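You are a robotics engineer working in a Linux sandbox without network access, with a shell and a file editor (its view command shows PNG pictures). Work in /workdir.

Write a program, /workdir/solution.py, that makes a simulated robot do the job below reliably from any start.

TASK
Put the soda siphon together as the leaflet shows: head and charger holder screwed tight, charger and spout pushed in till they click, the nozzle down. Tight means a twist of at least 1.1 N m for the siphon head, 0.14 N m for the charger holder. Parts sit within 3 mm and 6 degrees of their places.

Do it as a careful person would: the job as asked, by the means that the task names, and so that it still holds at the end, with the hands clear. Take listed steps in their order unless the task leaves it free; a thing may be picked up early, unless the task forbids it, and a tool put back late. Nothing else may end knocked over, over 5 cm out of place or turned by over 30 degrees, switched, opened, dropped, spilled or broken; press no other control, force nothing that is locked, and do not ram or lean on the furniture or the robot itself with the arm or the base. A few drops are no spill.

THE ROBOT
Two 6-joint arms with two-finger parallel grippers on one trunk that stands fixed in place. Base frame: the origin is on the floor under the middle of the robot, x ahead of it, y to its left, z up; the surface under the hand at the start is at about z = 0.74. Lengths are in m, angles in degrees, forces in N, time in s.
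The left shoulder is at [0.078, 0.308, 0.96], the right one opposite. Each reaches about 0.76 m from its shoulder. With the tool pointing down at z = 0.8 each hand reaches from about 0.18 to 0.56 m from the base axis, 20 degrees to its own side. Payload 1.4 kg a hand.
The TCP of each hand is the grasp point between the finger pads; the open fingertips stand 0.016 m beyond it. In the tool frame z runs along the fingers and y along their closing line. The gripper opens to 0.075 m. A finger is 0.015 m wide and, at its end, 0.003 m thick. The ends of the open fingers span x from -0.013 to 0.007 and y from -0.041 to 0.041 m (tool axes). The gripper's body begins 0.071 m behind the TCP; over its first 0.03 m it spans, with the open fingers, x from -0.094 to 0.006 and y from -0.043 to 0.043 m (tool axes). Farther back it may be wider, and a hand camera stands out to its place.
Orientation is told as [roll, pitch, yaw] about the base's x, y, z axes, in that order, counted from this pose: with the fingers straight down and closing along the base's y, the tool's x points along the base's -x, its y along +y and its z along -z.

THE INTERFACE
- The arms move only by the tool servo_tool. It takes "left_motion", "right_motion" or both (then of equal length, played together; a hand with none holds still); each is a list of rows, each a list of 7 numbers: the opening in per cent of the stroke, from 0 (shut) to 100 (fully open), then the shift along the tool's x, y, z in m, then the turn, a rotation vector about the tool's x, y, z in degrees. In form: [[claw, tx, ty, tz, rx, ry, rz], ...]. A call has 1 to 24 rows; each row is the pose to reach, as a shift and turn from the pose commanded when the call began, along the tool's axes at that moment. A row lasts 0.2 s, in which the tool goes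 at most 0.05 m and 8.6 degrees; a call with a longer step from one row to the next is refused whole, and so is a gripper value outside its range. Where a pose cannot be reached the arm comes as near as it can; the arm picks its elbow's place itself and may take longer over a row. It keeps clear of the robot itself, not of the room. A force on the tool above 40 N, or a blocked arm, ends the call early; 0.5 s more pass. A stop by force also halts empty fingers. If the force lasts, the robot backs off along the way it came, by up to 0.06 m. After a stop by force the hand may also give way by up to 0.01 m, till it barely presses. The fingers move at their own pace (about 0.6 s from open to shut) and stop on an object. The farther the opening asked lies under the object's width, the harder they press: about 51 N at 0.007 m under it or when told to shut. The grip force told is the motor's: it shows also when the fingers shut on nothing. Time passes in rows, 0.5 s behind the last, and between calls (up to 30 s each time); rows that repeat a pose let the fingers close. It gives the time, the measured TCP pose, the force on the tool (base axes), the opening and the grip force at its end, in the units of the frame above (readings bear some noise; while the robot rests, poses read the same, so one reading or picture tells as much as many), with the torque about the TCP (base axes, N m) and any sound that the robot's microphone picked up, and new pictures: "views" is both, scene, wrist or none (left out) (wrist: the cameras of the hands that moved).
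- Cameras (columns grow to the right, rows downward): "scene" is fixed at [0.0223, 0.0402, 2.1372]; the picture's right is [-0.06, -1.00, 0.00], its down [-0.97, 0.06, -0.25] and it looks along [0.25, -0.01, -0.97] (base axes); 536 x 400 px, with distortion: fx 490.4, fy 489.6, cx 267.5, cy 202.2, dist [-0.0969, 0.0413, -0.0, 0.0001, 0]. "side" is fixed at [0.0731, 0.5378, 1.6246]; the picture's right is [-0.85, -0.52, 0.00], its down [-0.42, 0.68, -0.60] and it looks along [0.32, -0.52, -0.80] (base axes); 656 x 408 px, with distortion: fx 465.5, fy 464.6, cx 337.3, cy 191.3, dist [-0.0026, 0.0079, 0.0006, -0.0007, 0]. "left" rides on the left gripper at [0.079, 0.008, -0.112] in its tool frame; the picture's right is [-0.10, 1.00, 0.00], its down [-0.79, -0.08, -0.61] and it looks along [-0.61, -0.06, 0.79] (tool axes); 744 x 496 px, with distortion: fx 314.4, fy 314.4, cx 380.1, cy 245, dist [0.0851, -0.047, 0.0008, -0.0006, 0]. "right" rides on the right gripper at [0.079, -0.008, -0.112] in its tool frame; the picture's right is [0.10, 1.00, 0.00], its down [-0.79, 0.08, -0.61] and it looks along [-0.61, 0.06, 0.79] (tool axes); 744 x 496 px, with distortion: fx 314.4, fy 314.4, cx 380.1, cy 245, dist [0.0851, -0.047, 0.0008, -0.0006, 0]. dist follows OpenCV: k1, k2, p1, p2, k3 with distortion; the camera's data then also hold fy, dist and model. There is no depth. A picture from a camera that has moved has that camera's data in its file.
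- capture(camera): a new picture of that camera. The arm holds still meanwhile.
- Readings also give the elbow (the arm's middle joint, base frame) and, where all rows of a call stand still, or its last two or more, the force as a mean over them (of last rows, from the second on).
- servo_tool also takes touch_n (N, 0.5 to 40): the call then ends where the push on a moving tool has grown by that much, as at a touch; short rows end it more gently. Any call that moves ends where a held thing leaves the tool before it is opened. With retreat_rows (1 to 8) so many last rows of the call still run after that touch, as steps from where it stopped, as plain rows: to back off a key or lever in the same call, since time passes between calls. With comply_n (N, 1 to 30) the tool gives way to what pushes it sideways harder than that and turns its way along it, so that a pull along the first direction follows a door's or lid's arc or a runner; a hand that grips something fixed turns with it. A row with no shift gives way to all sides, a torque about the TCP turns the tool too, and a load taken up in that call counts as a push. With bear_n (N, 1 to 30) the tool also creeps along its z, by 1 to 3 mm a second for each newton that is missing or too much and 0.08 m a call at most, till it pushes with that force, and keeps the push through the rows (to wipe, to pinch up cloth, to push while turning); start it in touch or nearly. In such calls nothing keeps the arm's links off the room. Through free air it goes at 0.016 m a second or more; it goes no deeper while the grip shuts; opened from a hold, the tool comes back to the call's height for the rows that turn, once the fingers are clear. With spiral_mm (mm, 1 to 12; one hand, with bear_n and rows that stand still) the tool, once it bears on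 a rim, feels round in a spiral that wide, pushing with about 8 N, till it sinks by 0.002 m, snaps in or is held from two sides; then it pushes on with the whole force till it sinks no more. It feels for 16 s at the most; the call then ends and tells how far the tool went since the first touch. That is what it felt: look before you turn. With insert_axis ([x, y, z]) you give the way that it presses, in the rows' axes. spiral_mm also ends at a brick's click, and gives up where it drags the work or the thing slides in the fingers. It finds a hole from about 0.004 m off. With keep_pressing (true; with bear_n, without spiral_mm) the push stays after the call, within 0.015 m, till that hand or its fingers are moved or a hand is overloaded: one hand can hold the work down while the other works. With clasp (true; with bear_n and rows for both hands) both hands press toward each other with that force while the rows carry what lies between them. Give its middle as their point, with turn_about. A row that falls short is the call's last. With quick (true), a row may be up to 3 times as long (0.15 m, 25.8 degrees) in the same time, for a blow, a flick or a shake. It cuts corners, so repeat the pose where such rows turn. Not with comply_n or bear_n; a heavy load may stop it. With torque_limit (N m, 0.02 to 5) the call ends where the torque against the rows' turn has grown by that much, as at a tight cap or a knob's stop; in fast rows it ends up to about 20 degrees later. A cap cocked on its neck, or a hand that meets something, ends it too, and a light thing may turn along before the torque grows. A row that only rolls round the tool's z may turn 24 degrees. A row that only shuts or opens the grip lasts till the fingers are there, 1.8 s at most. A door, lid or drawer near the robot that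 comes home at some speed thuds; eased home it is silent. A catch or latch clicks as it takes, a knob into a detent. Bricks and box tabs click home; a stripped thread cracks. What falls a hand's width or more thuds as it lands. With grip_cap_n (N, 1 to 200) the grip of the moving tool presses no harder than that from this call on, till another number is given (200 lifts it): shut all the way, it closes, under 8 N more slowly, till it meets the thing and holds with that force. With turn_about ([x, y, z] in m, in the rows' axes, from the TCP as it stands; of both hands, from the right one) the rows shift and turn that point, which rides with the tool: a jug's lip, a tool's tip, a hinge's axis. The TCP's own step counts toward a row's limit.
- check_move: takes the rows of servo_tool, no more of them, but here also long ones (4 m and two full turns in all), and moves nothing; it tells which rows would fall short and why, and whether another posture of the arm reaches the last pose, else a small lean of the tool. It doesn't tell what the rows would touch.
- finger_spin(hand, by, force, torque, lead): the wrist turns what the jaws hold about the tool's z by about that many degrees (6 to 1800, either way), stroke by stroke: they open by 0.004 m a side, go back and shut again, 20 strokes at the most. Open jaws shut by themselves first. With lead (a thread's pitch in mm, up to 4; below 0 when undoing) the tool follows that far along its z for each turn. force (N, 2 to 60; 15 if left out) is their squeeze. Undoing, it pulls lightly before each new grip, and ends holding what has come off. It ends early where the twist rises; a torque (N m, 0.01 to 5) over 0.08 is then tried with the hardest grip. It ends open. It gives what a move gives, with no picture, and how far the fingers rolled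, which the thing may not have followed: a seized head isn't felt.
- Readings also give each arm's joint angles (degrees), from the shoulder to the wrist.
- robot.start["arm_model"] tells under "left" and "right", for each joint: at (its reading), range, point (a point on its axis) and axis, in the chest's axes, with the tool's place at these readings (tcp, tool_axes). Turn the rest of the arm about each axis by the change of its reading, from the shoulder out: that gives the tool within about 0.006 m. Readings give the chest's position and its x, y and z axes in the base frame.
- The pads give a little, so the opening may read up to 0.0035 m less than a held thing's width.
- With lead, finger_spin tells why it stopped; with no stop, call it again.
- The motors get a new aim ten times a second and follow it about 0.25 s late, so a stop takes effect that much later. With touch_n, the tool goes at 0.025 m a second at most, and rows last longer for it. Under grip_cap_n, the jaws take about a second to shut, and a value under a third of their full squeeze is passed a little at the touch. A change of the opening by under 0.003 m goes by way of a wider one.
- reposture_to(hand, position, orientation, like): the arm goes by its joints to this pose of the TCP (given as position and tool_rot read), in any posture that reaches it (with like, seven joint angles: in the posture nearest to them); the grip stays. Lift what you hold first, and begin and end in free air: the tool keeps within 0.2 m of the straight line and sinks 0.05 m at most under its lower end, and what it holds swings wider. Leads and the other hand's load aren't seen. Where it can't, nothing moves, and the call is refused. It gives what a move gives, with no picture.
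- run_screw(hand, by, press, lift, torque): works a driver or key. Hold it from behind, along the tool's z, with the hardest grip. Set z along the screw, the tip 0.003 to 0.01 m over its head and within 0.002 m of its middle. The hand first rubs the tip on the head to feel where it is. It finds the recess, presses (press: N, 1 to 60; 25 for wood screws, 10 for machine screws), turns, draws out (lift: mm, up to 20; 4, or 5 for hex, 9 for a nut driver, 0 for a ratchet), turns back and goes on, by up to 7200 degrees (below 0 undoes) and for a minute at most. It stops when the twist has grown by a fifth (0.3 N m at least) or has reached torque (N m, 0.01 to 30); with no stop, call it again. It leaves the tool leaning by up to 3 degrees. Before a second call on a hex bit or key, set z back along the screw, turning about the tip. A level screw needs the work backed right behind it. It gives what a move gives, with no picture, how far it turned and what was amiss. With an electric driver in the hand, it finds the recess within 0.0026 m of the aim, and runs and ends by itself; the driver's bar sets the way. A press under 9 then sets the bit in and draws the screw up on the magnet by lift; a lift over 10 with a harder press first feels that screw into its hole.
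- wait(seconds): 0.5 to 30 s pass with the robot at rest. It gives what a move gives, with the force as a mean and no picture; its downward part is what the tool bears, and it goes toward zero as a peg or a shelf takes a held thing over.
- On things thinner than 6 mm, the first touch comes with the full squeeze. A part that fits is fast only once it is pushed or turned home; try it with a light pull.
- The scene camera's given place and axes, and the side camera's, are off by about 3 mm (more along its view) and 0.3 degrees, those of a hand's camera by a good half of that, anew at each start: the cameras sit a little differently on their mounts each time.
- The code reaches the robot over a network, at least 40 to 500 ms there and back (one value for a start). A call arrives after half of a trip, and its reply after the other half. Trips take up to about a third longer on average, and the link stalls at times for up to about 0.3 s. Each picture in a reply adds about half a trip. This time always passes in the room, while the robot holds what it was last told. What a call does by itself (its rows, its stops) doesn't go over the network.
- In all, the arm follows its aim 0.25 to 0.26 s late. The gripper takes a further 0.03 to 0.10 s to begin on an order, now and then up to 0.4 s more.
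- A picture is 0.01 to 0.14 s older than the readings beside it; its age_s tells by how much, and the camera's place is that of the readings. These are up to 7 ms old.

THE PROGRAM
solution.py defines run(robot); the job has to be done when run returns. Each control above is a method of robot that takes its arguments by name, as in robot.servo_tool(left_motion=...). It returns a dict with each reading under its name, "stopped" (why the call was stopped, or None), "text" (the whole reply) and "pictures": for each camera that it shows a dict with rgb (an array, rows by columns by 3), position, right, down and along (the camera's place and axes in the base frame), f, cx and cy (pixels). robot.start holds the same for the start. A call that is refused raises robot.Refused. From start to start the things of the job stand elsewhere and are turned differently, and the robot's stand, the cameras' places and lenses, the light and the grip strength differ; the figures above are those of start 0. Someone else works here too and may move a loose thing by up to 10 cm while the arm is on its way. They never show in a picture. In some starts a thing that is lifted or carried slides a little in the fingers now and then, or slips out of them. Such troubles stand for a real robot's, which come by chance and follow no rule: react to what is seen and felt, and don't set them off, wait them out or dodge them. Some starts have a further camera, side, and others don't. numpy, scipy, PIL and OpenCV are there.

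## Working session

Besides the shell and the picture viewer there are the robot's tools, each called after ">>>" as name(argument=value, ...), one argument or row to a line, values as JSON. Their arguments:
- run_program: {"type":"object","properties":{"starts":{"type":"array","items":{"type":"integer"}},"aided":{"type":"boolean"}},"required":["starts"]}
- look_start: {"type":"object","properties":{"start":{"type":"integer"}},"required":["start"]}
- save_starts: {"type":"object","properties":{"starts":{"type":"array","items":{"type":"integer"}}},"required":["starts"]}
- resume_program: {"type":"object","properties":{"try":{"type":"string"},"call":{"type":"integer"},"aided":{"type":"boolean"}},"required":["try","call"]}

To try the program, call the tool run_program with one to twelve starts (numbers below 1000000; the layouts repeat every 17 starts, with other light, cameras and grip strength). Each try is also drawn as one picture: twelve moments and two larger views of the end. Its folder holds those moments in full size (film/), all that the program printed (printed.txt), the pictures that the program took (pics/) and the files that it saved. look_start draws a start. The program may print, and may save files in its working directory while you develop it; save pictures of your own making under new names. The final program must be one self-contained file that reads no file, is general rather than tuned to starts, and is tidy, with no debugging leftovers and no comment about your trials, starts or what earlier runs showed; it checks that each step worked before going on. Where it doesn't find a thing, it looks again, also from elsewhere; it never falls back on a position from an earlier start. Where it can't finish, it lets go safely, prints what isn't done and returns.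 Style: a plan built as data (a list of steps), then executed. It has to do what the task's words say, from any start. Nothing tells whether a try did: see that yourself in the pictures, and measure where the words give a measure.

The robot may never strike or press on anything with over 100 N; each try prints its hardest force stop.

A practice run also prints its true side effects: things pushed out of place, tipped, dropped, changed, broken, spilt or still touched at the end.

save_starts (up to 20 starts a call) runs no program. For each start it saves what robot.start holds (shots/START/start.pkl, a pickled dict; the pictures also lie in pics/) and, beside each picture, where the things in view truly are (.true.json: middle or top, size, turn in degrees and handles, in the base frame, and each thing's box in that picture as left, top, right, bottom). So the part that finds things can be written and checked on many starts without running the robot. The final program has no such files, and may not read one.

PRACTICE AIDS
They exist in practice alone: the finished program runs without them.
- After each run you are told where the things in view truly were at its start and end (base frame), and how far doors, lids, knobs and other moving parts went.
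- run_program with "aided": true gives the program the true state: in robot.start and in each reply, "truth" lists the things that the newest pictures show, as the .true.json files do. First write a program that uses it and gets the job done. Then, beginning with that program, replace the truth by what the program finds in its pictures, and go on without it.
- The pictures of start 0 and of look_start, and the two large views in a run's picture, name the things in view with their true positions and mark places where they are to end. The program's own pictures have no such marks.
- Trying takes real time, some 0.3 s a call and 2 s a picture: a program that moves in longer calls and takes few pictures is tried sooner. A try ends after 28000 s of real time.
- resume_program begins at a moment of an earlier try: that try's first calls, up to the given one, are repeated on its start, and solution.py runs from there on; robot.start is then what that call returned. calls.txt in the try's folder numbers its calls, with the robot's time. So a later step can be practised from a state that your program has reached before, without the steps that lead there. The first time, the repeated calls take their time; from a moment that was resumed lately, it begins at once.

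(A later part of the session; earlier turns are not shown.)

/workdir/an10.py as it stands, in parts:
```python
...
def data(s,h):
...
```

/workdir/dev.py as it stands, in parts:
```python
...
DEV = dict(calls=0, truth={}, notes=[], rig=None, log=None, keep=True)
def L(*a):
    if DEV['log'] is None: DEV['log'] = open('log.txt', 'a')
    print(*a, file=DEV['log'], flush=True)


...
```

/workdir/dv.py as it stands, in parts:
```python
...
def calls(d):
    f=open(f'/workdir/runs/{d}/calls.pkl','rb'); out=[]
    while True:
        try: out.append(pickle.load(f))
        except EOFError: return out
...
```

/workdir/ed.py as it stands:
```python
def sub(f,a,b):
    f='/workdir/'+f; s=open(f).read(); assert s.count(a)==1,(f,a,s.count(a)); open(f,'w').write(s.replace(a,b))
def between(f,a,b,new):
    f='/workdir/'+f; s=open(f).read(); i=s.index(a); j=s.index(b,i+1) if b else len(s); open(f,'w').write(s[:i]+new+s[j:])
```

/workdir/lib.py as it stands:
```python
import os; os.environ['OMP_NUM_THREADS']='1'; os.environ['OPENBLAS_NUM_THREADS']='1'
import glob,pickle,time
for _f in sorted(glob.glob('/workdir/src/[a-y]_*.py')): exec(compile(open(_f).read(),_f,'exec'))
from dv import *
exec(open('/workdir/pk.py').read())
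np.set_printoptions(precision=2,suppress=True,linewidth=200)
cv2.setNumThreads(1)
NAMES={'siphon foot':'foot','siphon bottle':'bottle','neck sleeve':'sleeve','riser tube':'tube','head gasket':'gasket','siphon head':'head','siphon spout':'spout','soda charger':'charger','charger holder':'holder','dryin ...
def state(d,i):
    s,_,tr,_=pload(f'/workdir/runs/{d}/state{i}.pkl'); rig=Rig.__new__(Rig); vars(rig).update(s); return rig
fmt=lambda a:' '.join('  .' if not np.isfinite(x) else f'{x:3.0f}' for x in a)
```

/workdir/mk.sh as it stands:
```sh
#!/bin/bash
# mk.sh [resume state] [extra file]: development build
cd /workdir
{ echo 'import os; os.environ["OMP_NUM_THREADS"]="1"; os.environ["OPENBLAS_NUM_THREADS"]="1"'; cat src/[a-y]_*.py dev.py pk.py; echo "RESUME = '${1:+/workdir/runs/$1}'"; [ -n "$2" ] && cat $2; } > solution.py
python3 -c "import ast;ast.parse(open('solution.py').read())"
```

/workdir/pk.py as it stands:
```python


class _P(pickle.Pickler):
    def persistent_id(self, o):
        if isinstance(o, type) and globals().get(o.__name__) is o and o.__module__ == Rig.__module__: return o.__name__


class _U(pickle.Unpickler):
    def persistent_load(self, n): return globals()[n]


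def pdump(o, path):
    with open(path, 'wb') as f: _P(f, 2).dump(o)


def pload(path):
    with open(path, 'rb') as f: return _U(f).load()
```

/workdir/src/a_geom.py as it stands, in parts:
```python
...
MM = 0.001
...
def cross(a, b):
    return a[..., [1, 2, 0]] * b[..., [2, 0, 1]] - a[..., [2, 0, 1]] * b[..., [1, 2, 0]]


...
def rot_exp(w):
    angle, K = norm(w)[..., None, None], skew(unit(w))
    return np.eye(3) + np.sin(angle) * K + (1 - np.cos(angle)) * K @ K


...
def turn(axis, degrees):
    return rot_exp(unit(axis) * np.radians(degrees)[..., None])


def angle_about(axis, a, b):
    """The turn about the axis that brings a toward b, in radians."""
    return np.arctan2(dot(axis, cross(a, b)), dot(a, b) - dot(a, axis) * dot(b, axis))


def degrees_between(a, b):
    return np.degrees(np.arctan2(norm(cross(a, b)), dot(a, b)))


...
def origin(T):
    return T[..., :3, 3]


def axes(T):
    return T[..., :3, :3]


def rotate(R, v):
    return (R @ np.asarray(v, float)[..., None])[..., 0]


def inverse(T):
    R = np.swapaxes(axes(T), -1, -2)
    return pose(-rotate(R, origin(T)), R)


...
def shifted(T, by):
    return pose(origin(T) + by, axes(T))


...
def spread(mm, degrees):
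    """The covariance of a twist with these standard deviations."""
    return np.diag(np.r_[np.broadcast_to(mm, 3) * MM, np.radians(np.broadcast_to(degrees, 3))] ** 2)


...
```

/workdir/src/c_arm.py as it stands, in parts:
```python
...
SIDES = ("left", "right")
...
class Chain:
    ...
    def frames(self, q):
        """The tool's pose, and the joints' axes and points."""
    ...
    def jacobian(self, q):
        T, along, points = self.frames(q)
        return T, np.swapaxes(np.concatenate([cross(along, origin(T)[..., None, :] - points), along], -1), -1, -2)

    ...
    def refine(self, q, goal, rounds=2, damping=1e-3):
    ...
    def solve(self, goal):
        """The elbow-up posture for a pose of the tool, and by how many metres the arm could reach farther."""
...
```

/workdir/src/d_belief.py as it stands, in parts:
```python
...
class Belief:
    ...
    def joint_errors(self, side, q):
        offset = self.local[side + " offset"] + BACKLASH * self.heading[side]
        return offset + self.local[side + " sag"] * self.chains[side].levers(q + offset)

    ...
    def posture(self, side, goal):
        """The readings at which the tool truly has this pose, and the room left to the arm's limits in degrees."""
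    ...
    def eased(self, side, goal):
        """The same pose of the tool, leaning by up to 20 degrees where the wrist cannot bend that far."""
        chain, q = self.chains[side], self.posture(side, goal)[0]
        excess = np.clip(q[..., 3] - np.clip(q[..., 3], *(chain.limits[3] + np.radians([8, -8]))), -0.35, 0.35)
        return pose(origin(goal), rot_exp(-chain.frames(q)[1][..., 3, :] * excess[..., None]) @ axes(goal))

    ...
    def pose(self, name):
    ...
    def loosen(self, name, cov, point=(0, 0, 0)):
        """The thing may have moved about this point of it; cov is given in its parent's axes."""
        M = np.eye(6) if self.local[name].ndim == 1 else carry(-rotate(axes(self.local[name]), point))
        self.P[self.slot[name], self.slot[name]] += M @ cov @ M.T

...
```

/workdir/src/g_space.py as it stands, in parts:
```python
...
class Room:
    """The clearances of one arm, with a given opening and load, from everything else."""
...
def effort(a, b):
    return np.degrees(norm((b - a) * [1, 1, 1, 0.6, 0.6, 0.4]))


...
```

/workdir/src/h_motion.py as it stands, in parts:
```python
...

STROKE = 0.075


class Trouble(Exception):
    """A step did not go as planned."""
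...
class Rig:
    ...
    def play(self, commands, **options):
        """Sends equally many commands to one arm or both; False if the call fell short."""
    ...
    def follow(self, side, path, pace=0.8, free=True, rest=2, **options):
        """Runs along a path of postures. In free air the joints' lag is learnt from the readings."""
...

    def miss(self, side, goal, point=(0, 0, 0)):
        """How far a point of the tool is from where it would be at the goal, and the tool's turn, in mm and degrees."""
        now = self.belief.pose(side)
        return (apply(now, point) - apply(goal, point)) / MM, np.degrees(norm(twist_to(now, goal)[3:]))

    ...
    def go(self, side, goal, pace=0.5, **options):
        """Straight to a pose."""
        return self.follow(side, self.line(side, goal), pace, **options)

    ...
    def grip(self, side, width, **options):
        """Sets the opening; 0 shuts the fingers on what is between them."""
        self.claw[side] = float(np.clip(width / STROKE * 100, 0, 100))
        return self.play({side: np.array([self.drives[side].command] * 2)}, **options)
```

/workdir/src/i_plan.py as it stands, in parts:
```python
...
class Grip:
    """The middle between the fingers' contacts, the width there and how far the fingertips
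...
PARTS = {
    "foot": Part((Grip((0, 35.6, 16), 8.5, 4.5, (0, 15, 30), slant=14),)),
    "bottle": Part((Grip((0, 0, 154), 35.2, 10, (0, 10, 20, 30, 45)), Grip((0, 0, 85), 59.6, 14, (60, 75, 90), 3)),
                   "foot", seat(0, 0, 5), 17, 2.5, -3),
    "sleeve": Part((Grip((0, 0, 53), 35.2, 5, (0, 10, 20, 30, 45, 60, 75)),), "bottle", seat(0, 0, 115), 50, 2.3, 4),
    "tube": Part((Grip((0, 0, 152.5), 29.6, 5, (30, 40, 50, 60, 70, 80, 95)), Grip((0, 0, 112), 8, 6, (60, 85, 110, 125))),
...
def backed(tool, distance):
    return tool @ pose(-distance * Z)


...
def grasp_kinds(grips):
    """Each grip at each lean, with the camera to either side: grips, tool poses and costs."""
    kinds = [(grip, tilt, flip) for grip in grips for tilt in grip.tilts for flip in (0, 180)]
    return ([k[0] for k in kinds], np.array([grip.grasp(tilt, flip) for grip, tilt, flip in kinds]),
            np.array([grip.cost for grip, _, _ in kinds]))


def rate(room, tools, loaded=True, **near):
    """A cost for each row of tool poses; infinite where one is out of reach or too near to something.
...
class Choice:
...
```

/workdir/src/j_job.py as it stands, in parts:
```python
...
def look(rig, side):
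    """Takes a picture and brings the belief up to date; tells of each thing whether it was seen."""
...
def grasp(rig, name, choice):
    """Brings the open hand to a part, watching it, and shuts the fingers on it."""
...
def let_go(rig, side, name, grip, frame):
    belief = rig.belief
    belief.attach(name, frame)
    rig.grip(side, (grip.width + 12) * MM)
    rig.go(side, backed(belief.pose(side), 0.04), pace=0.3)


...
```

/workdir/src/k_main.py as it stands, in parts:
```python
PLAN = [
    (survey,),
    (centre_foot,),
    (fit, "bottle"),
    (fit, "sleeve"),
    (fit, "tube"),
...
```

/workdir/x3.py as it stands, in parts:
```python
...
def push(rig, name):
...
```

```bash
cd /workdir; grep "   a \|== \|Trouble\|Error\|steady2\|swivel\|choice\|in hand\| on \|lined\|sound\|click" runs/020_start9/log.txt | grep -v "foot on\|sleeve on\|tube on\|gasket on\|bottle on\|foot in" | sed 's/  */ /g' | cut -c1-200 | head -90
```

```text
== step 17 swivel ['right', -38] after call 391 real 0s cpu 0
swivel 58.762796763549446 18.274103338254776
 head on bottle [ 0.3 0.6 153.7] tilt 0.7 yaw -37 true [0.321, -0.055, 0.932] z[0.898, 0.967] tilt 0 yaw -38.0
== step 18 park ['right'] after call 401 real 23s cpu 2
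 head on bottle [ 0.3 0.6 153.7] tilt 0.7 yaw -37 true [0.321, -0.055, 0.932] z[0.898, 0.967] tilt 0 yaw -38.0
== step 19 steady2 ['left'] after call 403 real 27s cpu 2
steady2 [inf 2.1 inf inf inf inf] [-116.8 -121.8]
 head on bottle [ 0.2 0.6 153.5] tilt 0.7 yaw -37 true [0.321, -0.055, 0.932] z[0.898, 0.967] tilt 0 yaw -38.0
== step 20 push ['spout'] after call 410 real 37s cpu 3
choice 0.9791166131554532 14.999999999999998 [-1. 0. -0.3]
 spout in hand [-17.1 0.1 16. ] ax [-14.7 -1.8 -55.4] to seat [-108.8 -253.4 -112.9] 1.9deg sd [1.4 1.8 1.9] ERR [4.1 0.2 0.1] tilt 2/90
 spout in hand [-16.7 0.2 15.4] ax [-14.2 -1.2 -55.5] to seat [-30.7 1.7 1.6] 0.9deg sd [0.6 1.2 0.9] ERR [ 1. -0.7 0.8] tilt 1/90
 spout in hand [-16.5 0.3 15.2] ax [-14.6 -1.3 -55.4] to seat [-18.1 1.4 -1.1] 0.8deg sd [0.4 0.9 0.8] ERR [-0.6 -1.8 1.5] tilt 1/89
 spout in hand [-16.5 0.3 15.2] ax [-14.6 -1.3 -55.4] to seat [-17.9 1.3 -1.2] 0.8deg sd [0.4 0.9 0.8] ERR [-0.4 -1.7 1.3] tilt 1/89
 spout in hand [-16.3 0.3 15. ] ax [-14.8 -1.3 -55.3] to seat [-13.8 0.2 -0.1] 0.3deg sd [0.3 0.8 0.7] ERR [ 0. -1.9 1.1] tilt 1/90
 spout in hand [-16.3 0.3 15. ] ax [-14.8 -1.3 -55.3] to seat [-13.8 0.2 -0.1] 0.2deg sd [0.3 0.8 0.7] ERR [-1. -1.9 1.1] tilt 1/90
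 head on bottle [ 0.2 0.6 153.6] tilt 0.6 yaw -38 true [0.319, -0.056, 0.933] z[0.898, 0.967] tilt 0 yaw -38.0
 spout on right [-16.3 0.3 15. ] tilt 164.9 yaw 53 true [0.259, -0.101, 0.933] z[0.915, 0.95] tilt 90 yaw -39.0
== step 21 push2 ['spout', 18] after call 435 real 98s cpu 6
 a 0 to seat [-10.7 0.6 0.1] F -6.9 2.0 [([0.261, -0.1, 0.933], 90), ([0.32, -0.056, 0.933], 0)] None
 a 1 to seat [-10.5 1. 0.1] F -7.1 1.7 [([0.261, -0.099, 0.933], 89), ([0.32, -0.056, 0.933], 0)] None
 a 2 to seat [-10. 0.7 0.1] F -7.6 2.6 [([0.261, -0.099, 0.933], 89), ([0.32, -0.056, 0.933], 0)] None
 a 3 to seat [-6.2 0.4 0.3] F -6.0 1.6 [([0.264, -0.096, 0.933], 90), ([0.32, -0.056, 0.933], 0)] None
 a 4 to seat [-3.7 0.5 0.5] F -6.6 1.9 [([0.266, -0.094, 0.933], 90), ([0.32, -0.056, 0.933], 0)] None
 a 5 to seat [-3.3 0.5 0.4] F -7.2 2.0 [([0.266, -0.094, 0.933], 89), ([0.32, -0.056, 0.933], 0)] None
 a 6 to seat [-2.9 0.8 0.4] F -7.5 2.1 [([0.266, -0.094, 0.933], 89), ([0.32, -0.056, 0.933], 0)] None
 a 7 to seat [-1.8 0.5 0.8] F -7.8 2.5 [([0.267, -0.093, 0.934], 89), ([0.321, -0.055, 0.933], 0)] None
 a 8 to seat [-1.7 1. 0.8] F -8.5 2.8 [([0.267, -0.092, 0.934], 89), ([0.321, -0.055, 0.933], 0)] None
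 a 9 to seat [-1.3 1.1 0.8] F -8.8 2.8 [([0.267, -0.092, 0.934], 88), ([0.321, -0.055, 0.932], 0)] None
 a 10 to seat [-1.1 1. 0.9] F -9.5 3.7 [([0.268, -0.092, 0.934], 88), ([0.322, -0.054, 0.932], 0)] None
 a 11 to seat [-1.3 0.8 1. ] F -9.7 4.1 [([0.268, -0.091, 0.934], 88), ([0.322, -0.054, 0.932], 0)] None
 a 12 to seat [-0.8 1.3 1.2] F -9.9 4.2 [([0.269, -0.091, 0.934], 88), ([0.323, -0.053, 0.932], 1)] None
 a 13 to seat [-0.6 1.5 1.4] F -10.0 4.3 [([0.269, -0.09, 0.935], 88), ([0.323, -0.053, 0.932], 1)] None
 a 14 to seat [-0.4 1.5 1.4] F -10.3 4.6 [([0.27, -0.09, 0.935], 87), ([0.324, -0.052, 0.932], 1)] None
 a 15 to seat [-0. 1.5 1.5] F -10.5 3.9 [([0.27, -0.089, 0.935], 87), ([0.324, -0.052, 0.932], 1)] None
 a 16 to seat [0.2 1.6 1.6] F -10.8 1.9 [([0.27, -0.089, 0.935], 87), ([0.324, -0.052, 0.932], 1)] None
 a 17 to seat [0.2 1.5 1.8] F -10.6 2.3 [([0.271, -0.089, 0.935], 87), ([0.325, -0.051, 0.932], 1)] None
 spout in hand [-16.1 0.2 14.9] ax [-15. -1.3 -55.3] to seat [0.7 0.4 2. ] 3.5deg sd [0.4 0.8 0.8] ERR [1.8 1.7 1.4] tilt 4/87
 spout in hand [-16.1 0.2 14.9] ax [-15. -1.3 -55.3] to seat [0.6 0.5 2.1] 3.5deg sd [0.4 0.8 0.8] ERR [1.7 1.6 2.5] tilt 3/87
 head on bottle [ 0.2 0.6 153.6] tilt 0.6 yaw -37 true [0.321, -0.053, 0.933] z[0.898, 0.967] tilt 1 yaw -38.0
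 spout on head [ 0.3 -34.2 46.2] tilt 3.3 yaw 52 true [0.267, -0.09, 0.934] z[0.916, 0.952] tilt 90 yaw -38.0
== step 22 push ['charger'] after call 461 real 160s cpu 7
choice 1.3333404417964525 20.0 [-0.9 0. -0.3]
 charger in hand [14.8 0.2 40.9] ax [-19. -0.3 -54.1] to seat [ 319. -159.8 -167.4] 2.3deg sd [0.8 1.4 1.3] ERR [ 5.2 1.3 -0.6] tilt 2/2
 charger in hand [15.2 0.3 40.8] ax [-19.5 -0.2 -53.9] to seat [ 2.1 -0.7 30.1] 0.4deg sd [0.6 0.9 1.1] ERR [ 1.1 0.4 -0.9] tilt 1/1
 charger in hand [15.1 0.2 40.8] ax [-19.5 -0.2 -53.9] to seat [-0.4 0.3 12.2] 0.5deg sd [0.4 0.7 0.9] ERR [ 1. 0.9 -0.8] tilt 1/1
 charger in hand [15.3 0.2 40.2] ax [-19.1 -0.2 -54. ] to seat [-0.3 -0.5 13.2] 0.3deg sd [0.3 0.3 0.3] ERR [ 0.7 -0. 0.1] tilt 1/1
 head on bottle [ 0.3 0.6 153.6] tilt 0.6 yaw -37 true [0.32, -0.055, 0.932] z[0.898, 0.967] tilt 0 yaw -38.0
 spout on head [ 0.2 -34.4 46.2] tilt 3.2 yaw 52 true [0.266, -0.092, 0.933] z[0.916, 0.951] tilt 90 yaw -38.0
 charger on right [15.3 0.2 40.2] tilt 160.5 yaw 67 true [0.336, -0.085, 0.989] z[0.956, 1.022] tilt 1 yaw 159.0
== step 23 push2 ['charger', 15] after call 481 real 218s cpu 10
 a 0 to seat [-0.2 -0.1 8.9] F -3.0 -0.1 [([0.336, -0.085, 0.985], 1), ([0.32, -0.055, 0.932], 0)] None
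 a 1 to seat [-0.6 -0.4 8.1] F -3.9 0.0 [([0.336, -0.085, 0.984], 1), ([0.32, -0.055, 0.932], 0)] None
 a 2 to seat [-0.5 -0.4 7.9] F -4.0 -0.1 [([0.336, -0.085, 0.984], 1), ([0.32, -0.055, 0.932], 0)] None
 a 3 to seat [-0.2 -0.3 7.4] F -4.8 0.2 [([0.335, -0.085, 0.983], 2), ([0.32, -0.055, 0.932], 0)] None
 a 4 to seat [-0.4 -0.3 7.2] F -5.3 0.0 [([0.335, -0.085, 0.983], 2), ([0.32, -0.055, 0.932], 0)] None
 a 5 to seat [-0.4 -0.2 6. ] F -6.0 0.1 [([0.335, -0.085, 0.982], 2), ([0.32, -0.055, 0.932], 0)] None
 a 6 to seat [-0.4 -0.2 5.7] F -6.6 0.1 [([0.335, -0.085, 0.981], 2), ([0.32, -0.055, 0.932], 0)] None
 a 7 to seat [-0.5 -0.3 5.5] F -7.0 0.2 [([0.335, -0.086, 0.981], 2), ([0.32, -0.055, 0.932], 0)] None
 a 8 to seat [-0.5 -0.4 5.1] F -7.4 -0.1 [([0.335, -0.086, 0.981], 3), ([0.32, -0.055, 0.932], 0)] None
 a 9 to seat [-0.6 -0.1 4.6] F -8.5 -0.1 [([0.335, -0.086, 0.98], 3), ([0.32, -0.055, 0.932], 0)] None
 a 10 to seat [-0.3 0.1 1.8] F -7.1 -0.1 [([0.335, -0.086, 0.977], 3), ([0.32, -0.055, 0.932], 0)] None
 a 11 to seat [-0.2 -0.1 0.9] F -8.1 0.4 [([0.335, -0.086, 0.976], 3), ([0.32, -0.055, 0.932], 0)] None
 a 12 to seat [-0.4 -0.1 0.8] F -9.3 0.1 [([0.335, -0.086, 0.976], 3), ([0.32, -0.055, 0.932], 0)] None
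 a 13 to seat [-0.3 -0.1 0.8] F -9.8 -0.2 [([0.335, -0.086, 0.976], 3), ([0.32, -0.055, 0.932], 0)] None
 a 14 to seat [-0.4 -0.1 0.7] F -10.9 0.1 [([0.335, -0.086, 0.976], 3), ([0.32, -0.055, 0.932], 0)] None
 charger in hand [15.3 0.2 40.2] ax [-19.2 -0.2 -54. ] to seat [-0.3 0.4 0.8] 2.9deg sd [0.3 0.4 0.5] ERR [1.2 0.8 0.5] tilt 3/3
 charger in hand [15.3 0.2 40.2] ax [-19.1 -0.2 -54. ] to seat [-0.3 0.4 0.8] 3.0deg sd [0.3 0.4 0.5] ERR [1.2 0.8 0.5] tilt 3/3
 head on bottle [ 0.3 0.7 153.6] tilt 0.6 yaw -37 true [0.32, -0.055, 0.932] z[0.898, 0.967] tilt 0 yaw -38.0
 spout on head [ 0.3 -33.8 45.6] tilt 2.5 yaw 52 true [0.266, -0.092, 0.933] z[0.916, 0.951] tilt 90 yaw -38.0
 charger on head [51.5 0.4 45.8] tilt 1.9 yaw 67 true [0.336, -0.086, 0.977] z[0.944, 1.01] tilt 2 yaw 159.0
== end after call 504 real 272s
```

```bash
cd /workdir; cat > t13.py <<'E'
from lib import *
rig=state('020_start9',17); ch=rig.chains['right']; cmd=rig.drives['right'].command
T=ch.frames(cmd)[0]; data=[]
for n,name,kw,r,q in calls('020_start9'):
    if 'right_motion' in kw:
        row=np.array(kw['right_motion'][-1]); T=T@pose(row[1:4],rot_exp(np.radians(row[4:])))
        cmd=ch.refine(ch.solve(T)[0],T,3)
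    _,J=ch.jacobian(q['right']); w=np.r_[r.get('right_mean force',r['right_force']),r['right_ft_torque']]
    data.append(np.r_[cmd-q['right'],J.T@w])
    if n in(461,458,459): print([k for k in r if 'left' not in k and 'right' not in k])
d=np.array(data)
for j in range(6):
    A=np.c_[d[:,j],np.ones(len(d))]; c,*_=np.linalg.lstsq(A,d[:,6+j],rcond=None); print(j,c,np.std(A@c-d[:,6+j]).round(3),np.degrees(d[:,j]).min().round(1),np.degrees(d[:,j]).max().round(1))
E
python3 t13.py; grep -h -i "sound\|heard\|thud\|click" runs/0*/log.txt | cut -c1-250 | head -5
```

```text
['stopped', 'text', 'clock', 'chest position', 'chest axes', 'truth']
['stopped', 'text', 'clock', 'chest position', 'chest axes', 'truth']
0 [-28.52   0.07] 0.118 -0.5 1.0
1 [-15.49  -0.45] 0.968 -2.4 1.7
2 [-95.94   0.27] 0.858 -1.3 1.8
3 [-22.31  -0.33] 1.047 -5.5 2.0
4 [0.4  0.02] 0.113 -0.8 1.1
5 [-7.91  0.01] 0.103 -0.8 2.3
 #142 221s servo l n2 p[292.5  51.3 927.4] F[1.2 0.9 0.7] T[-0.05, 0.11, -0.06] w41.7/0   heard: thud
 #143 223s servo l n10 p[303.6  84.  944. ] F[-5.2 -2.8  1.2] T[-0.09, 0.01, 0.03] w41.7/0   heard: thud
 #169 264s servo l n2 p[286.4  26.  942.4] F[0.8 0.3 2.4] T[-0.01, 0.07, 0.08] w44.1/0   heard: thud
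 #215 324s servo r n6 p[ 276.7   20.8 1001.3] F[ 0.8 -0.9 -3.3] T[0.09, 0.02, 0.09] w47.9/0   heard: thud
 #150 219s servo l n2 p[328.5  -8.2 956.1] F[0.7 0.6 0.7] T[-0.02, -0.12, 0.07] w41.4/0   heard: thud, thud, thud, thud
```

```bash
cd /workdir; cat > t13.py <<'E'
from lib import *
for run,st,spans in (('020_start9',17,[(437,454),(483,497)]),('018_start9',15,[(376,407)])):
  rig=state(run,st); ch=rig.chains['right']; cmd=rig.drives['right'].command
  T=ch.frames(cmd)[0]; data={}
  for n,name,kw,r,q in calls(run):
    if 'right_motion' in kw:
        row=np.array(kw['right_motion'][-1]); T=T@pose(row[1:4],rot_exp(np.radians(row[4:])))
        cmd=ch.refine(ch.solve(T)[0],T,3)
    _,J=ch.jacobian(q['right']); w=np.r_[r.get('right_mean force',r['right_force']),r['right_ft_torque']]
    data[n]=np.r_[cmd-q['right'],J.T@w]
  for a,b in spans:
    d=np.array([data[n] for n in range(a,b+1)])
    for j in range(6):
        A=np.c_[d[:,j],np.ones(len(d))]; c,*_=np.linalg.lstsq(A,d[:,6+j],rcond=None); print(a,j,c,np.std(A@c-d[:,6+j]).round(3),np.degrees(d[:,j]).min().round(1),np.degrees(d[:,j]).max().round(1))
r=calls('020_start9')[50][3]; print(r['text'])
E
python3 t13.py
```

```text
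437 0 [-24.62   0.1 ] 0.077 0.1 0.5
437 1 [-71.93   1.53] 0.129 0.9 1.7
437 2 [12.25  2.54] 0.128 -1.3 -0.9
437 3 [-10.21   1.31] 0.038 -5.5 -1.4
437 4 [-15.33   0.16] 0.048 0.6 0.8
437 5 [-10.     0.09] 0.035 0.5 1.1
483 0 [30.78 -0.59] 0.062 0.5 0.6
483 1 [-56.46  -1.74] 0.132 -1.0 1.6
483 2 [-86.05  -0.9 ] 0.164 0.9 1.8
483 3 [-30.92  -1.99] 0.105 -2.0 -1.0
483 4 [-11.3    0.22] 0.028 0.3 0.6
483 5 [-12.21  -0.07] 0.028 0.5 0.7
376 0 [-91.8    0.15] 0.144 -0.5 0.4
376 1 [13.84 -2.35] 0.253 0.2 1.0
376 2 [-19.21  -2.22] 0.425 0.5 1.5
376 3 [ 3.15 -0.68] 0.228 -3.0 -1.1
376 4 [-7.52  0.26] 0.07 -0.6 1.9
376 5 [-9.73 -0.13] 0.052 2.1 10.9
clock: 728.1
left_position: [0.2991, -0.0407, 0.9208]
left_tool_rot: [17.8, 79.2, 80.1]
left_force: [0.1, 0.3, 0.6]
left_mean force: [0.03, 0.38, -0.1]
left_ft_torque: [0.23, -0.15, -0.01]
left_width: 0.0496
left_grip_force: 57.5
left_joint angles: [30.7, 38.2, 0.0, 114.0, 13.6, 10.6, 107.8]
left_elbow: [0.2171, 0.2078, 1.1683]
right_position: [0.28, -0.1, 0.9541]
right_tool_rot: [-2.8, -7.3, 57.6]
right_force: [-0.8, 1.0, 0.4]
right_mean force: [-0.09, 0.45, 0.28]
right_ft_torque: [-0.04, 0.0, 0.0]
right_width: 0.0284
right_grip_force: 0.0
right_joint angles: [44.7, 7.8, 0.0, 101.3, 63.1, 91.1, -12.8]
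right_elbow: [0.1009, -0.2589, 1.2223]
right joints allow a turn about the tool's z of: [140.0, -110.0]
chest position: [-0.0, -0.0001, 0.9598]
chest axes: [[1.0, 0.0, 0.0], [0.0, 1.0, 0.0], [0.0, 0.0, 1.0]]
```

```bash
cd /workdir
python3 - <<'E'
from ed import *
sub('src/h_motion.py','''STROKE = 0.075
''','''STROKE = 0.075
STIFFNESS = np.array([80, 80, 80, 10, 10, 10])
''')
sub('src/h_motion.py','''    def miss(self, side, goal''','''    def strain(self, side, force=(0, 0, 0), at=(0, 0, 0), torque=(0, 0, 0)):
        """What the command needs in addition for the hand to exert a force at a point of the room, and a torque."""
        q = self.belief.q[side]
        J = self.chains[side].jacobian(q + self.belief.joint_errors(side, q))[1]
        return np.r_[force, torque + np.cross(at - origin(self.belief.pose(side)), force)] @ J / STIFFNESS

    def ramp(self, goals, rest=2):
        """Changes the commands of one arm or both evenly."""
        count = max(int(effort(self.drives[side].command, goal) / 2) + 1 for side, goal in goals.items())
        share = np.minimum(np.arange(1, count + rest + 1) / count, 1)[:, None]
        return self.play({side: self.drives[side].command * (1 - share) + goal * share for side, goal in goals.items()})

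    def miss(self, side, goal''')
E
cat x3.py > x4.py; cat >> x4.py <<'E'

def push2(rig, name, most):
    belief, part, side, other = rig.belief, PARTS[name], 'right', 'left'
    way = rotate(axes(belief.pose(name)), part.way)
    rig.go(side, belief.pose(part.base) @ rig.seat_now, pace=0.12, free=False)
    slack = {s: rig.drives[s].command for s in SIDES}
    for force in range(3, most, 3):
        at = origin(belief.pose(name))
        rig.ramp({side: slack[side] + rig.strain(side, force * way, at),
                  other: slack[other] + rig.strain(other, -force * way, at) + rig.strain(other, force * way * Z, origin(belief.pose('bottle')))})
        T = inverse(belief.pose(part.base) @ part.seat) @ belief.pose(name)
        L('   a', force, 'to seat', origin(T) * 1000, degrees_between(T[:3, 2], Z).round(1), 'F', (rig.force(side) @ way).round(1), (rig.force('left') @ way).round(1), [(t['centre'], t['tilt']) for t in (DEV['truth'][name], DEV['truth']['head'])], rig.reply.get('heard'))
        if 'click' in rig.reply['text']: break
    look(rig, side); look(rig, 'left')
    rig.ramp({side: belief.q[side] + rig.drives[side].trail[:, 0], other: slack[other]})
    let_go(rig, side, name, rig.grip_now, part.base)
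    belief.loosen(name, spread(2, 3))
    look(rig, side); look(rig, 'left')

def put_holder(rig):
    belief, name, side = rig.belief, 'holder', 'right'
    push(rig, name)
    seat = belief.pose('head') @ rig.seat_now
    for left in (55, 40, 25, 15, 10, 6, 3, 0):
        rig.go(side, shifted(seat, left * MM * Z), pace=0.2, free=False)
        T = inverse(belief.pose('head') @ PARTS[name].seat) @ belief.pose(name)
        L('   a', left, 'to seat', origin(T) * 1000, degrees_between(T[:3, 2], Z).round(1), 'F', rig.force(side), [(t['centre'], t['foot_top_z'], t['tilt']) for t in (DEV['truth'][name],)], rig.reply.get('heard'))
    look(rig, side); look(rig, 'left')
    let_go(rig, side, name, rig.grip_now, 'head')
    belief.loosen(name, spread(2, 3))
    look(rig, side); look(rig, 'left')

PLAN[21:] = [(push2, 'spout', 34), (push, 'charger'), (push2, 'charger', 34), (put_holder,)]
E
./mk.sh 020_start9/state21.pkl x4.py
```

```text
(no output)
```

>>> resume_program(
  try="020_start9",
  call=435,
  aided=true,
)

```text
start 9: the program ran to its end; ended at 839 s after 98 calls; force stops 0; side effects: siphon head is still touched; picture: runs/021_start9/film.png
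truly, at the start (base frame, m): siphon foot middle [0.353, -0.092, 0.751], turned -178.0 degrees; siphon bottle middle [0.427, 0.233, 0.822], turned 85.0 degrees; neck sleeve middle [0.356, 0.059, 0.768], turned 2.0 degrees; riser tube middle [0.474, 0.074, 0.75], turned 96.0 degrees; head gasket middle [0.452, 0.011, 0.743], turned -97.0 degrees; siphon head middle [0.501, -0.13, 0.774], turned -139.0 degrees; siphon spout middle [0.392, -0.32, 0.778], turned -90.0 degrees; soda charger middle [0.494, -0.406, 0.772], turned 161.0 degrees; charger holder middle [0.327, -0.415, 0.777], turned 116.0 degrees; ice block middle [0.31, 0.47, 0.757], turned -96.0 degrees; drying block middle [0.39, -0.27, 0.76], turned -90.0 degrees; gold strainer lid middle [0.415, 0.43, 0.764], turned -90.0 degrees; ice dish middle [0.31, 0.5, 0.744], turned -90.0 degrees; ice block middle [0.31, 0.53, 0.757], turned -82.0 degrees; gold shaker tin middle [0.415, 0.535, 0.795], turned -90.0 degrees; gold shaker cap middle [0.51, 0.43, 0.751], turned -90.0 degrees
truly, at the end (base frame, m): siphon foot middle [0.293, -0.054, 0.751], turned -87.0 degrees; siphon bottle middle [0.292, -0.055, 0.828], turned -36.0 degrees; siphon head middle [0.315, -0.057, 0.933], turned -39.0 degrees; siphon spout middle [0.261, -0.093, 0.933], turned -39.0 degrees; soda charger middle [0.331, -0.088, 0.977], turned 159.0 degrees; charger holder middle [0.332, -0.087, 0.984], turned -84.0 degrees; drying block middle [0.391, -0.27, 0.76], turned -90.0 degrees; leaflet middle [0.694, -0.07, 0.873], turned -90.0 degrees
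truly, parts that move: blue pizza box inner wall turns from 90 (shut) to 0 (open) degrees: 0 at the start, 0 to 0 on the way, 0 at the end; blue pizza box left front ear turns from 90 (shut) to 0 (open) degrees: -0 at the start, -0 to -0 on the way, -0 at the end; blue pizza box wall top turns from 90 (shut) to 0 (open) degrees: -0 at the start, -0 to -0 on the way, -0 at the end; blue pizza box front wall turns from 90 (shut) to 0 (open) degrees: -0 at the start, -0 to -0 on the way, -0 at the end
```

```bash
cd /workdir; grep "   a \|== \|Trouble\|Error\|steady2\|swivel\|choice\|in hand\| on \|lined" runs/021_start9/log.txt | grep -v "foot on\|sleeve on\|tube on\|gasket on\|bottle on\|foot in" | sed 's/  */ /g' | cut -c1-200 | head -90
```

```text
== step 21 push2 ['spout', 34] after call 435 real 0s cpu 1
 a 3 to seat [0.2 1.5 1.2] 0.3 F -9.4 3.9 [([0.266, -0.092, 0.934], 89), ([0.32, -0.055, 0.932], 0)] snap
 a 6 to seat [1.7 1.8 1.8] 0.5 F -9.3 4.3 [([0.266, -0.092, 0.934], 89), ([0.32, -0.055, 0.932], 0)] None
 a 9 to seat [3.2 2. 1.5] 0.7 F -12.8 8.2 [([0.266, -0.092, 0.934], 89), ([0.32, -0.055, 0.932], 0)] None
 a 12 to seat [4.5 2.3 1.6] 0.6 F -11.9 7.6 [([0.267, -0.092, 0.934], 89), ([0.32, -0.055, 0.932], 0)] None
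 a 15 to seat [6. 2.8 1.8] 0.9 F -16.3 9.4 [([0.267, -0.091, 0.934], 90), ([0.32, -0.054, 0.932], 0)] None
 a 18 to seat [2.5 2.4 1. ] 0.3 F -19.4 13.2 [([0.267, -0.091, 0.934], 90), ([0.321, -0.054, 0.932], 0)] None
 a 21 to seat [2.9 2.6 1.3] 0.7 F -21.5 16.3 [([0.267, -0.091, 0.934], 90), ([0.321, -0.054, 0.932], 1)] None
 a 24 to seat [3.7 3.2 1.4] 0.6 F -2.9 3.9 [([0.267, -0.091, 0.934], 89), ([0.321, -0.054, 0.933], 1)] None
 a 27 to seat [2.7 2.5 1.5] 0.5 F -1.6 4.1 [([0.267, -0.091, 0.934], 89), ([0.321, -0.054, 0.933], 1)] None
 a 30 to seat [3.8 2.9 1.8] 1.0 F -1.4 3.3 [([0.267, -0.091, 0.934], 89), ([0.321, -0.054, 0.933], 1)] None
 a 33 to seat [2.6 2.9 1.6] 0.6 F -1.1 4.1 [([0.267, -0.091, 0.934], 89), ([0.321, -0.054, 0.933], 1)] None
 spout in hand [-16.1 0.2 14.8] ax [-14.8 -1.2 -55.3] to seat [0.9 0.2 0.6] 0.4deg sd [0.3 0.8 0.7] ERR [2.2 1.5 0.8] tilt 0/89
 spout in hand [-16.1 0.2 14.8] ax [-14.8 -1.2 -55.3] to seat [0.9 0.1 0.6] 0.4deg sd [0.3 0.8 0.7] ERR [2.2 1.5 0.8] tilt 0/89
 head on bottle [ 0.1 0.6 153.7] tilt 0.6 yaw -38 true [0.32, -0.054, 0.933] z[0.898, 0.967] tilt 1 yaw -38.0
 spout on head [ 0.4 -32.4 45.3] tilt 1.9 yaw 52 true [0.266, -0.091, 0.934] z[0.916, 0.952] tilt 89 yaw -38.0
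== step 22 push ['charger'] after call 454 real 67s cpu 3
choice 1.329502892661258 20.0 [-0.9 0. -0.3]
 charger in hand [14.6 0.2 40.1] ax [-19.4 -0.2 -53.9] to seat [ 316.1 -152.1 -169.9] 2.0deg sd [0.9 1.5 1.3] ERR [6.5 1.3 0.4] tilt 1/1
 charger in hand [14.6 0.2 40.1] ax [-19.4 -0.2 -53.9] to seat [-6.1 1.7 26.1] 1.3deg sd [2.1 3.8 1.6] ERR [1.7 2.4 0.2] tilt 1/1
 charger in hand [14.9 0.3 39.9] ax [-19.8 -0.2 -53.8] to seat [ 0.5 -1.1 15.4] 0.5deg sd [0.5 0.9 0.9] ERR [ 1.5 2.2 -0.6] tilt 1/1
 charger in hand [15.3 0.2 39.2] ax [-19.7 -0.1 -53.8] to seat [ 0.7 -2.2 16.7] 0.6deg sd [0.3 0.4 0.3] ERR [1.1 0. 0.7] tilt 1/1
 charger in hand [15.2 0.2 39.2] ax [-19.6 -0.1 -53.8] to seat [ 0.1 0.1 15.4] 0.2deg sd [0.3 0.4 0.4] ERR [1.5 0.2 1.4] tilt 1/1
 charger in hand [15.2 0.2 39.3] ax [-19.7 -0.1 -53.8] to seat [-0. 0.2 15.2] 0.2deg sd [0.3 0.3 0.2] ERR [1.4 0.4 1.2] tilt 1/1
 head on bottle [ 0.3 0.7 153.7] tilt 0.6 yaw -38 true [0.318, -0.057, 0.933] z[0.898, 0.967] tilt 0 yaw -39.0
 spout on head [ 0.3 -32.6 45.5] tilt 2.0 yaw 52 true [0.264, -0.093, 0.933] z[0.916, 0.951] tilt 90 yaw -39.0
 charger on right [15.2 0.2 39.3] tilt 159.9 yaw 67 true [0.334, -0.087, 0.991] z[0.959, 1.024] tilt 1 yaw 159.0
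== step 23 push2 ['charger', 34] after call 480 real 124s cpu 6
 a 3 to seat [0. 0.1 3.9] 0.5 F -7.1 -0.1 [([0.334, -0.087, 0.981], 1), ([0.318, -0.057, 0.932], 0)] None
 a 6 to seat [ 0.2 -0.1 3.4] 0.3 F -7.8 0.1 [([0.334, -0.087, 0.981], 1), ([0.318, -0.057, 0.932], 0)] None
 a 9 to seat [-0.1 -0.4 -0.7] 0.1 F -6.8 -0.0 [([0.334, -0.087, 0.977], 1), ([0.318, -0.057, 0.932], 0)] snap
 a 12 to seat [-0.1 -0.8 -1.4] 0.2 F -12.0 0.1 [([0.334, -0.087, 0.976], 1), ([0.318, -0.057, 0.932], 0)] None
 a 15 to seat [-0.1 -0.9 -1.8] 0.2 F -15.9 0.3 [([0.334, -0.087, 0.976], 1), ([0.318, -0.057, 0.932], 0)] None
 a 18 to seat [-0. -1.2 -2.3] 0.2 F -17.1 0.9 [([0.334, -0.087, 0.976], 1), ([0.318, -0.057, 0.932], 0)] None
 a 21 to seat [-0.3 -1.5 -3.1] 0.5 F -19.1 0.2 [([0.334, -0.087, 0.976], 1), ([0.318, -0.057, 0.932], 0)] None
 a 24 to seat [-0.4 -3.2 -4.6] 0.9 F -21.3 0.6 [([0.333, -0.087, 0.976], 1), ([0.317, -0.057, 0.932], 0)] None
 a 27 to seat [-0.4 -4.4 -7.8] 1.2 F -24.5 0.6 [([0.333, -0.087, 0.976], 1), ([0.317, -0.057, 0.932], 0)] None
 a 30 to seat [-0.1 -4.8 -9.1] 1.9 F -26.8 0.3 [([0.333, -0.087, 0.976], 1), ([0.317, -0.057, 0.932], 0)] None
 a 33 to seat [ 0.4 -5.1 -9.7] 2.0 F -29.1 0.3 [([0.333, -0.087, 0.976], 1), ([0.317, -0.057, 0.932], 0)] None
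 charger in hand [15.2 0.2 39.3] ax [-19.7 -0.1 -53.8] to seat [ 0.4 -5.1 -9.7] 2.0deg sd [0.6 0.6 0.6] ERR [-1.1 -3.8 -9.1] tilt 1/1
 charger in hand [15.2 0.2 39.3] ax [-19.6 -0.1 -53.8] to seat [ 0.6 -5. -9.6] 1.9deg sd [0.6 0.6 0.6] ERR [-0.8 -3.8 -9. ] tilt 1/1
 head on bottle [ 0.3 0.7 153.7] tilt 0.6 yaw -38 true [0.317, -0.057, 0.933] z[0.898, 0.967] tilt 0 yaw -39.0
 spout on head [ 0.3 -32.7 45.5] tilt 2.0 yaw 51 true [0.262, -0.093, 0.933] z[0.915, 0.951] tilt 90 yaw -39.0
 charger on head [51.9 0. 44.8] tilt 1.0 yaw 68 true [0.333, -0.088, 0.977] z[0.944, 1.009] tilt 1 yaw 159.0
== step 24 put_holder [] after call 499 real 165s cpu 7
choice 2.000589526539995 29.999999999999996 [-0.9 0. -0.5]
 holder in hand [22.7 0.2 43.8] ax [-27.1 -0.2 -50.5] to seat [ 197.2 -262.7 -157.5] 2.3deg sd [1.2 1.4 1.2] ERR [ 4.8 -0.2 0.2] tilt 2/2
 holder in hand [22.7 0.1 43.9] ax [-27.1 -0.3 -50.5] to seat [ 3.4 3.8 85.7] 0.6deg sd [0.7 1. 1. ] ERR [ 1.6 1. -0.5] tilt 1/2
 holder in hand [22.7 0.1 43.9] ax [-26.8 -0.3 -50.7] to seat [-1.3 0.1 69.8] 0.2deg sd [0.5 0.8 0.8] ERR [ 1. 0.2 -1.4] tilt 1/1
 holder in hand [22.7 0.1 43.9] ax [-26.8 -0.3 -50.7] to seat [-1.1 0.1 69.9] 0.2deg sd [0.4 0.8 0.7] ERR [ 0.9 0.2 -1.2] tilt 1/1
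 holder in hand [22.7 0.1 43.8] ax [-26.6 -0.3 -50.7] to seat [ 0.5 -0.5 70. ] 0.5deg sd [0.4 0.7 0.6] ERR [ 0.6 0.8 -1.1] tilt 1/1
 holder in hand [22.7 0.1 43.8] ax [-26.6 -0.3 -50.7] to seat [ 0.6 -0.5 70.1] 0.5deg sd [0.3 0.7 0.6] ERR [ 0.5 0.8 -1. ] tilt 1/1
 a 55 to seat [-0.1 -0.4 54.8] 0.5 F [4.5 3.6 3.8] [([0.331, -0.088, 1.035], [0.998, 1.073], 1)] None
 a 40 to seat [-0.9 0.7 40.7] 0.3 F [3.9 3.5 2.9] [([0.331, -0.086, 1.021], [0.984, 1.058], 1)] None
 a 25 to seat [-0.3 -0. 25.8] 0.3 F [3.8 4.1 2.9] [([0.331, -0.087, 1.006], [0.969, 1.044], 1)] None
 a 15 to seat [ 0.4 0.3 17.6] 0.2 F [3.7 3.9 2.7] [([0.332, -0.087, 0.998], [0.961, 1.035], 1)] None
 a 10 to seat [ 0.3 0.3 12.3] 0.2 F [4. 3.7 2.7] [([0.332, -0.087, 0.992], [0.955, 1.03], 1)] None
 a 6 to seat [ 1. -0.6 7.8] 0.2 F [4.6 2.9 2.5] [([0.331, -0.088, 0.988], [0.951, 1.026], 1)] None
 a 3 to seat [-0.5 -0.5 3.8] 0.6 F [ 0.4 -0.4 2.8] [([0.331, -0.087, 0.984], [0.947, 1.021], 1)] None
 a 0 to seat [ 0.1 -0.3 3.7] 0.5 F [ 0.6 -0.3 5.9] [([0.331, -0.087, 0.984], [0.947, 1.021], 1)] None
 holder in hand [22.7 0.1 43.8] ax [-26.6 -0.3 -50.8] to seat [-0. 0.1 3.3] 0.4deg sd [0.3 0.6 0.6] ERR [ 0.8 0.1 -0.6] tilt 1/1
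 holder in hand [22.8 0.2 43.9] ax [-27.2 -0.3 -50.4] to seat [-0.1 0.1 3.3] 0.9deg sd [0.2 0.3 0.2] ERR [ 1. 0.4 -0.6] tilt 1/1
 head on bottle [ 0.3 0.7 153.7] tilt 0.6 yaw -38 true [0.315, -0.057, 0.933] z[0.898, 0.967] tilt 0 yaw -39.0
 spout on head [ 0.6 -33.6 46.7] tilt 1.8 yaw 51 true [0.261, -0.093, 0.933] z[0.916, 0.951] tilt 90 yaw -39.0
 charger on head [51.8 -0.1 44.8] tilt 0.8 yaw 67 true [0.331, -0.088, 0.977] z[0.944, 1.01] tilt 1 yaw 159.0
 holder on head [51.9 -0.1 47.3] tilt 1.1 yaw 51 true [0.332, -0.087, 0.984] z[0.947, 1.021] tilt 0 yaw -84.0
== end after call 533 real 254s
```

```bash
cd /workdir; grep -h "snap" runs/020_start9/log.txt | cut -c1-150; grep " #44[5-6] " runs/021_start9/log.txt | cut -c1-420
cat x4.py > x5.py; cat >> x5.py <<'E'

TWIST = Grip((0, 0, 50), 30.2, 10, (15, 20))
def hstroke(rig, side, n):
    belief = rig.belief
    grips, grasps, _ = grasp_kinds([TWIST])
    spins = pose(R=turn(Z, -np.arange(0, 720, 10)))
    tools = belief.pose('holder') @ spins @ grasps[:, None]
    ok = np.isfinite(rate(Room(belief, rig.widths, side, width=0.045, without=['holder', 'charger']), tools[:, :, None]))
    run = np.zeros(ok.shape, int)
    for i in range(70, -1, -1): run[:, i] = (run[:, i + 1] + 1) * ok[:, i]
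    kind, i = np.unravel_index(run.argmax(), run.shape)
    L('runs', run.max(1), kind)
    grasp(rig, 'holder', Choice(0, side, TWIST, grasps[kind], spins[i]))
    axis, hand = pose(origin(belief.pose('holder'))), belief.pose(side)
    at = lambda a: axis @ pose(-(1 + np.asarray(a)[..., None] / 180) * MM * Z, turn(Z, -np.asarray(a))) @ inverse(axis) @ hand
    a, step, tight = 0, 30, False
    while a + step <= (run.max() - 1) * 10:
        done = rig.follow(side, belief.posture(side, at(np.linspace(a, a + step, 3)[1:]))[0], 0.5, free=False, **({'torque_limit': 0.1} if step > 5 else {}))
        a = -np.degrees(angle_about(Z, hand[:3, 1], belief.pose(side)[:3, 1])) % 360 if not done or step > 5 else a + step
        t = DEV['truth']['holder']
        L('   a', round(a), done, 'roll', np.degrees(belief.q[side][5]).round(1), 'lag', np.degrees(rig.drives[side].command - belief.q[side])[5].round(1), rig.reply['right_ft_torque'][2], rig.reply['left_ft_torque'][2], t['yaw'], t['foot_top_z'][0], rig.reply.get('heard'), rig.reply['stopped'])
        if not done or tight:
            tight = True
            for k in range(25):
                q = belief.posture(side, at(np.array([a + 2 * k, a + 2 * k + 2])))[0]
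                rig.ramp({side: rig.drives[side].command + q[1] - q[0]})
                t = DEV['truth']['holder']
                L('   a', k, 'roll', np.degrees(belief.q[side][5]).round(1), 'lag', np.degrees(rig.drives[side].command - belief.q[side])[5].round(1), rig.reply['right_ft_torque'][2], rig.reply['left_ft_torque'][2], t['yaw'], t['foot_top_z'][0], rig.reply.get('heard'))
                if rig.reply['right_ft_torque'][2] > 0.9: break
            look(rig, side); look(rig, 'left')
            raise Trouble('done')
    belief.loosen('holder', spread((0.5, 0.5, 1), 1))
    rig.grip(side, 0.045)
    rig.go(side, belief.eased(side, backed(belief.pose(side), 0.035)), pace=0.3)
    look(rig, side)

PLAN += [(hstroke, 'right', i) for i in range(10)]
E
./mk.sh 021_start9/state25.pkl x5.py
```

```text
 #444 713s servo r n3 p[273.5 -84.5 955.4] F[-5.5 -5.6 -1.1] T[0.14, -0.06, 0.18] w15.5/58   heard: snap
 #493 774s servo r n3 p[345.5 -73.1 988.3] F[3.1 1.1 7.1] T[-0.01, 0.08, 0.07] w16.5/58   heard: snap
 #445 722s servo l n15 p[304.8 -42.6 910.5] F[3.2 2.7 0.3] T[0.44, -0.15, -0.23] w49.6/58 r n15 p[272.6 -80.3 955.9] F[ 0.1 -2.1 -0.8] T[-0.01, 0.02, 0.13] w15.7/59  stopped in row 13 (right hand): the arm was blocked; the commanded pose is now the measured one stops so far: 4 stopped in row 13 (right hand): the arm was blocked; the commanded pose is now the measured one
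 #446 725s servo l n16 p[305.1 -43.1 910.8] F[ 3.1  1.8 -0.9] T[0.42, -0.23, -0.15] w49.6/57 r n16 p[272.8 -79.6 956.3] F[ 0.2 -1.9 -1.6] T[-0.14, 0.09, 0.07] w15.7/58  stopped in row 13 (right hand): the arm was blocked; the commanded pose is now the measured one stops so far: 5 stopped in row 13 (right hand): the arm was blocked; the commanded pose is now the measured one
```

>>> resume_program(
  try="021_start9",
  call=533,
  aided=true,
)

```text
start 9: the program ran to its end; ended at 919 s after 50 calls; force stops 0; side effects: siphon head is still touched; siphon holder is still touched; picture: runs/022_start9/film.png
truly, at the start (base frame, m): siphon foot middle [0.353, -0.092, 0.751], turned -178.0 degrees; siphon bottle middle [0.427, 0.233, 0.822], turned 85.0 degrees; neck sleeve middle [0.356, 0.059, 0.768], turned 2.0 degrees; riser tube middle [0.474, 0.074, 0.75], turned 96.0 degrees; head gasket middle [0.452, 0.011, 0.743], turned -97.0 degrees; siphon head middle [0.501, -0.13, 0.774], turned -139.0 degrees; siphon spout middle [0.392, -0.32, 0.778], turned -90.0 degrees; soda charger middle [0.494, -0.406, 0.772], turned 161.0 degrees; charger holder middle [0.327, -0.415, 0.777], turned 116.0 degrees; ice block middle [0.31, 0.47, 0.757], turned -96.0 degrees; drying block middle [0.39, -0.27, 0.76], turned -90.0 degrees; gold strainer lid middle [0.415, 0.43, 0.764], turned -90.0 degrees; ice dish middle [0.31, 0.5, 0.744], turned -90.0 degrees; ice block middle [0.31, 0.53, 0.757], turned -82.0 degrees; gold shaker tin middle [0.415, 0.535, 0.795], turned -90.0 degrees; gold shaker cap middle [0.51, 0.43, 0.751], turned -90.0 degrees
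truly, at the end (base frame, m): siphon foot middle [0.292, -0.055, 0.751], turned -87.0 degrees; siphon bottle middle [0.291, -0.055, 0.827], turned -37.0 degrees; siphon head middle [0.315, -0.058, 0.932], turned -40.0 degrees; siphon spout middle [0.261, -0.094, 0.933], turned -40.0 degrees; soda charger middle [0.331, -0.089, 0.977], turned 159.0 degrees; charger holder middle [0.332, -0.089, 0.982], turned 75.0 degrees; drying block middle [0.391, -0.27, 0.76], turned -90.0 degrees; leaflet middle [0.694, -0.07, 0.873], turned -90.0 degrees
truly, parts that move: blue pizza box inner wall turns from 90 (shut) to 0 (open) degrees: 0 at the start, 0 to 0 on the way, 0 at the end; blue pizza box left front ear turns from 90 (shut) to 0 (open) degrees: -0 at the start, -0 to -0 on the way, -0 at the end; blue pizza box wall top turns from 90 (shut) to 0 (open) degrees: -0 at the start, -0 to -0 on the way, -0 at the end; blue pizza box front wall turns from 90 (shut) to 0 (open) degrees: -0 at the start, -0 to -0 on the way, -0 at the end
FAILED 26 hstroke ['right', 1] Trouble('done')
```

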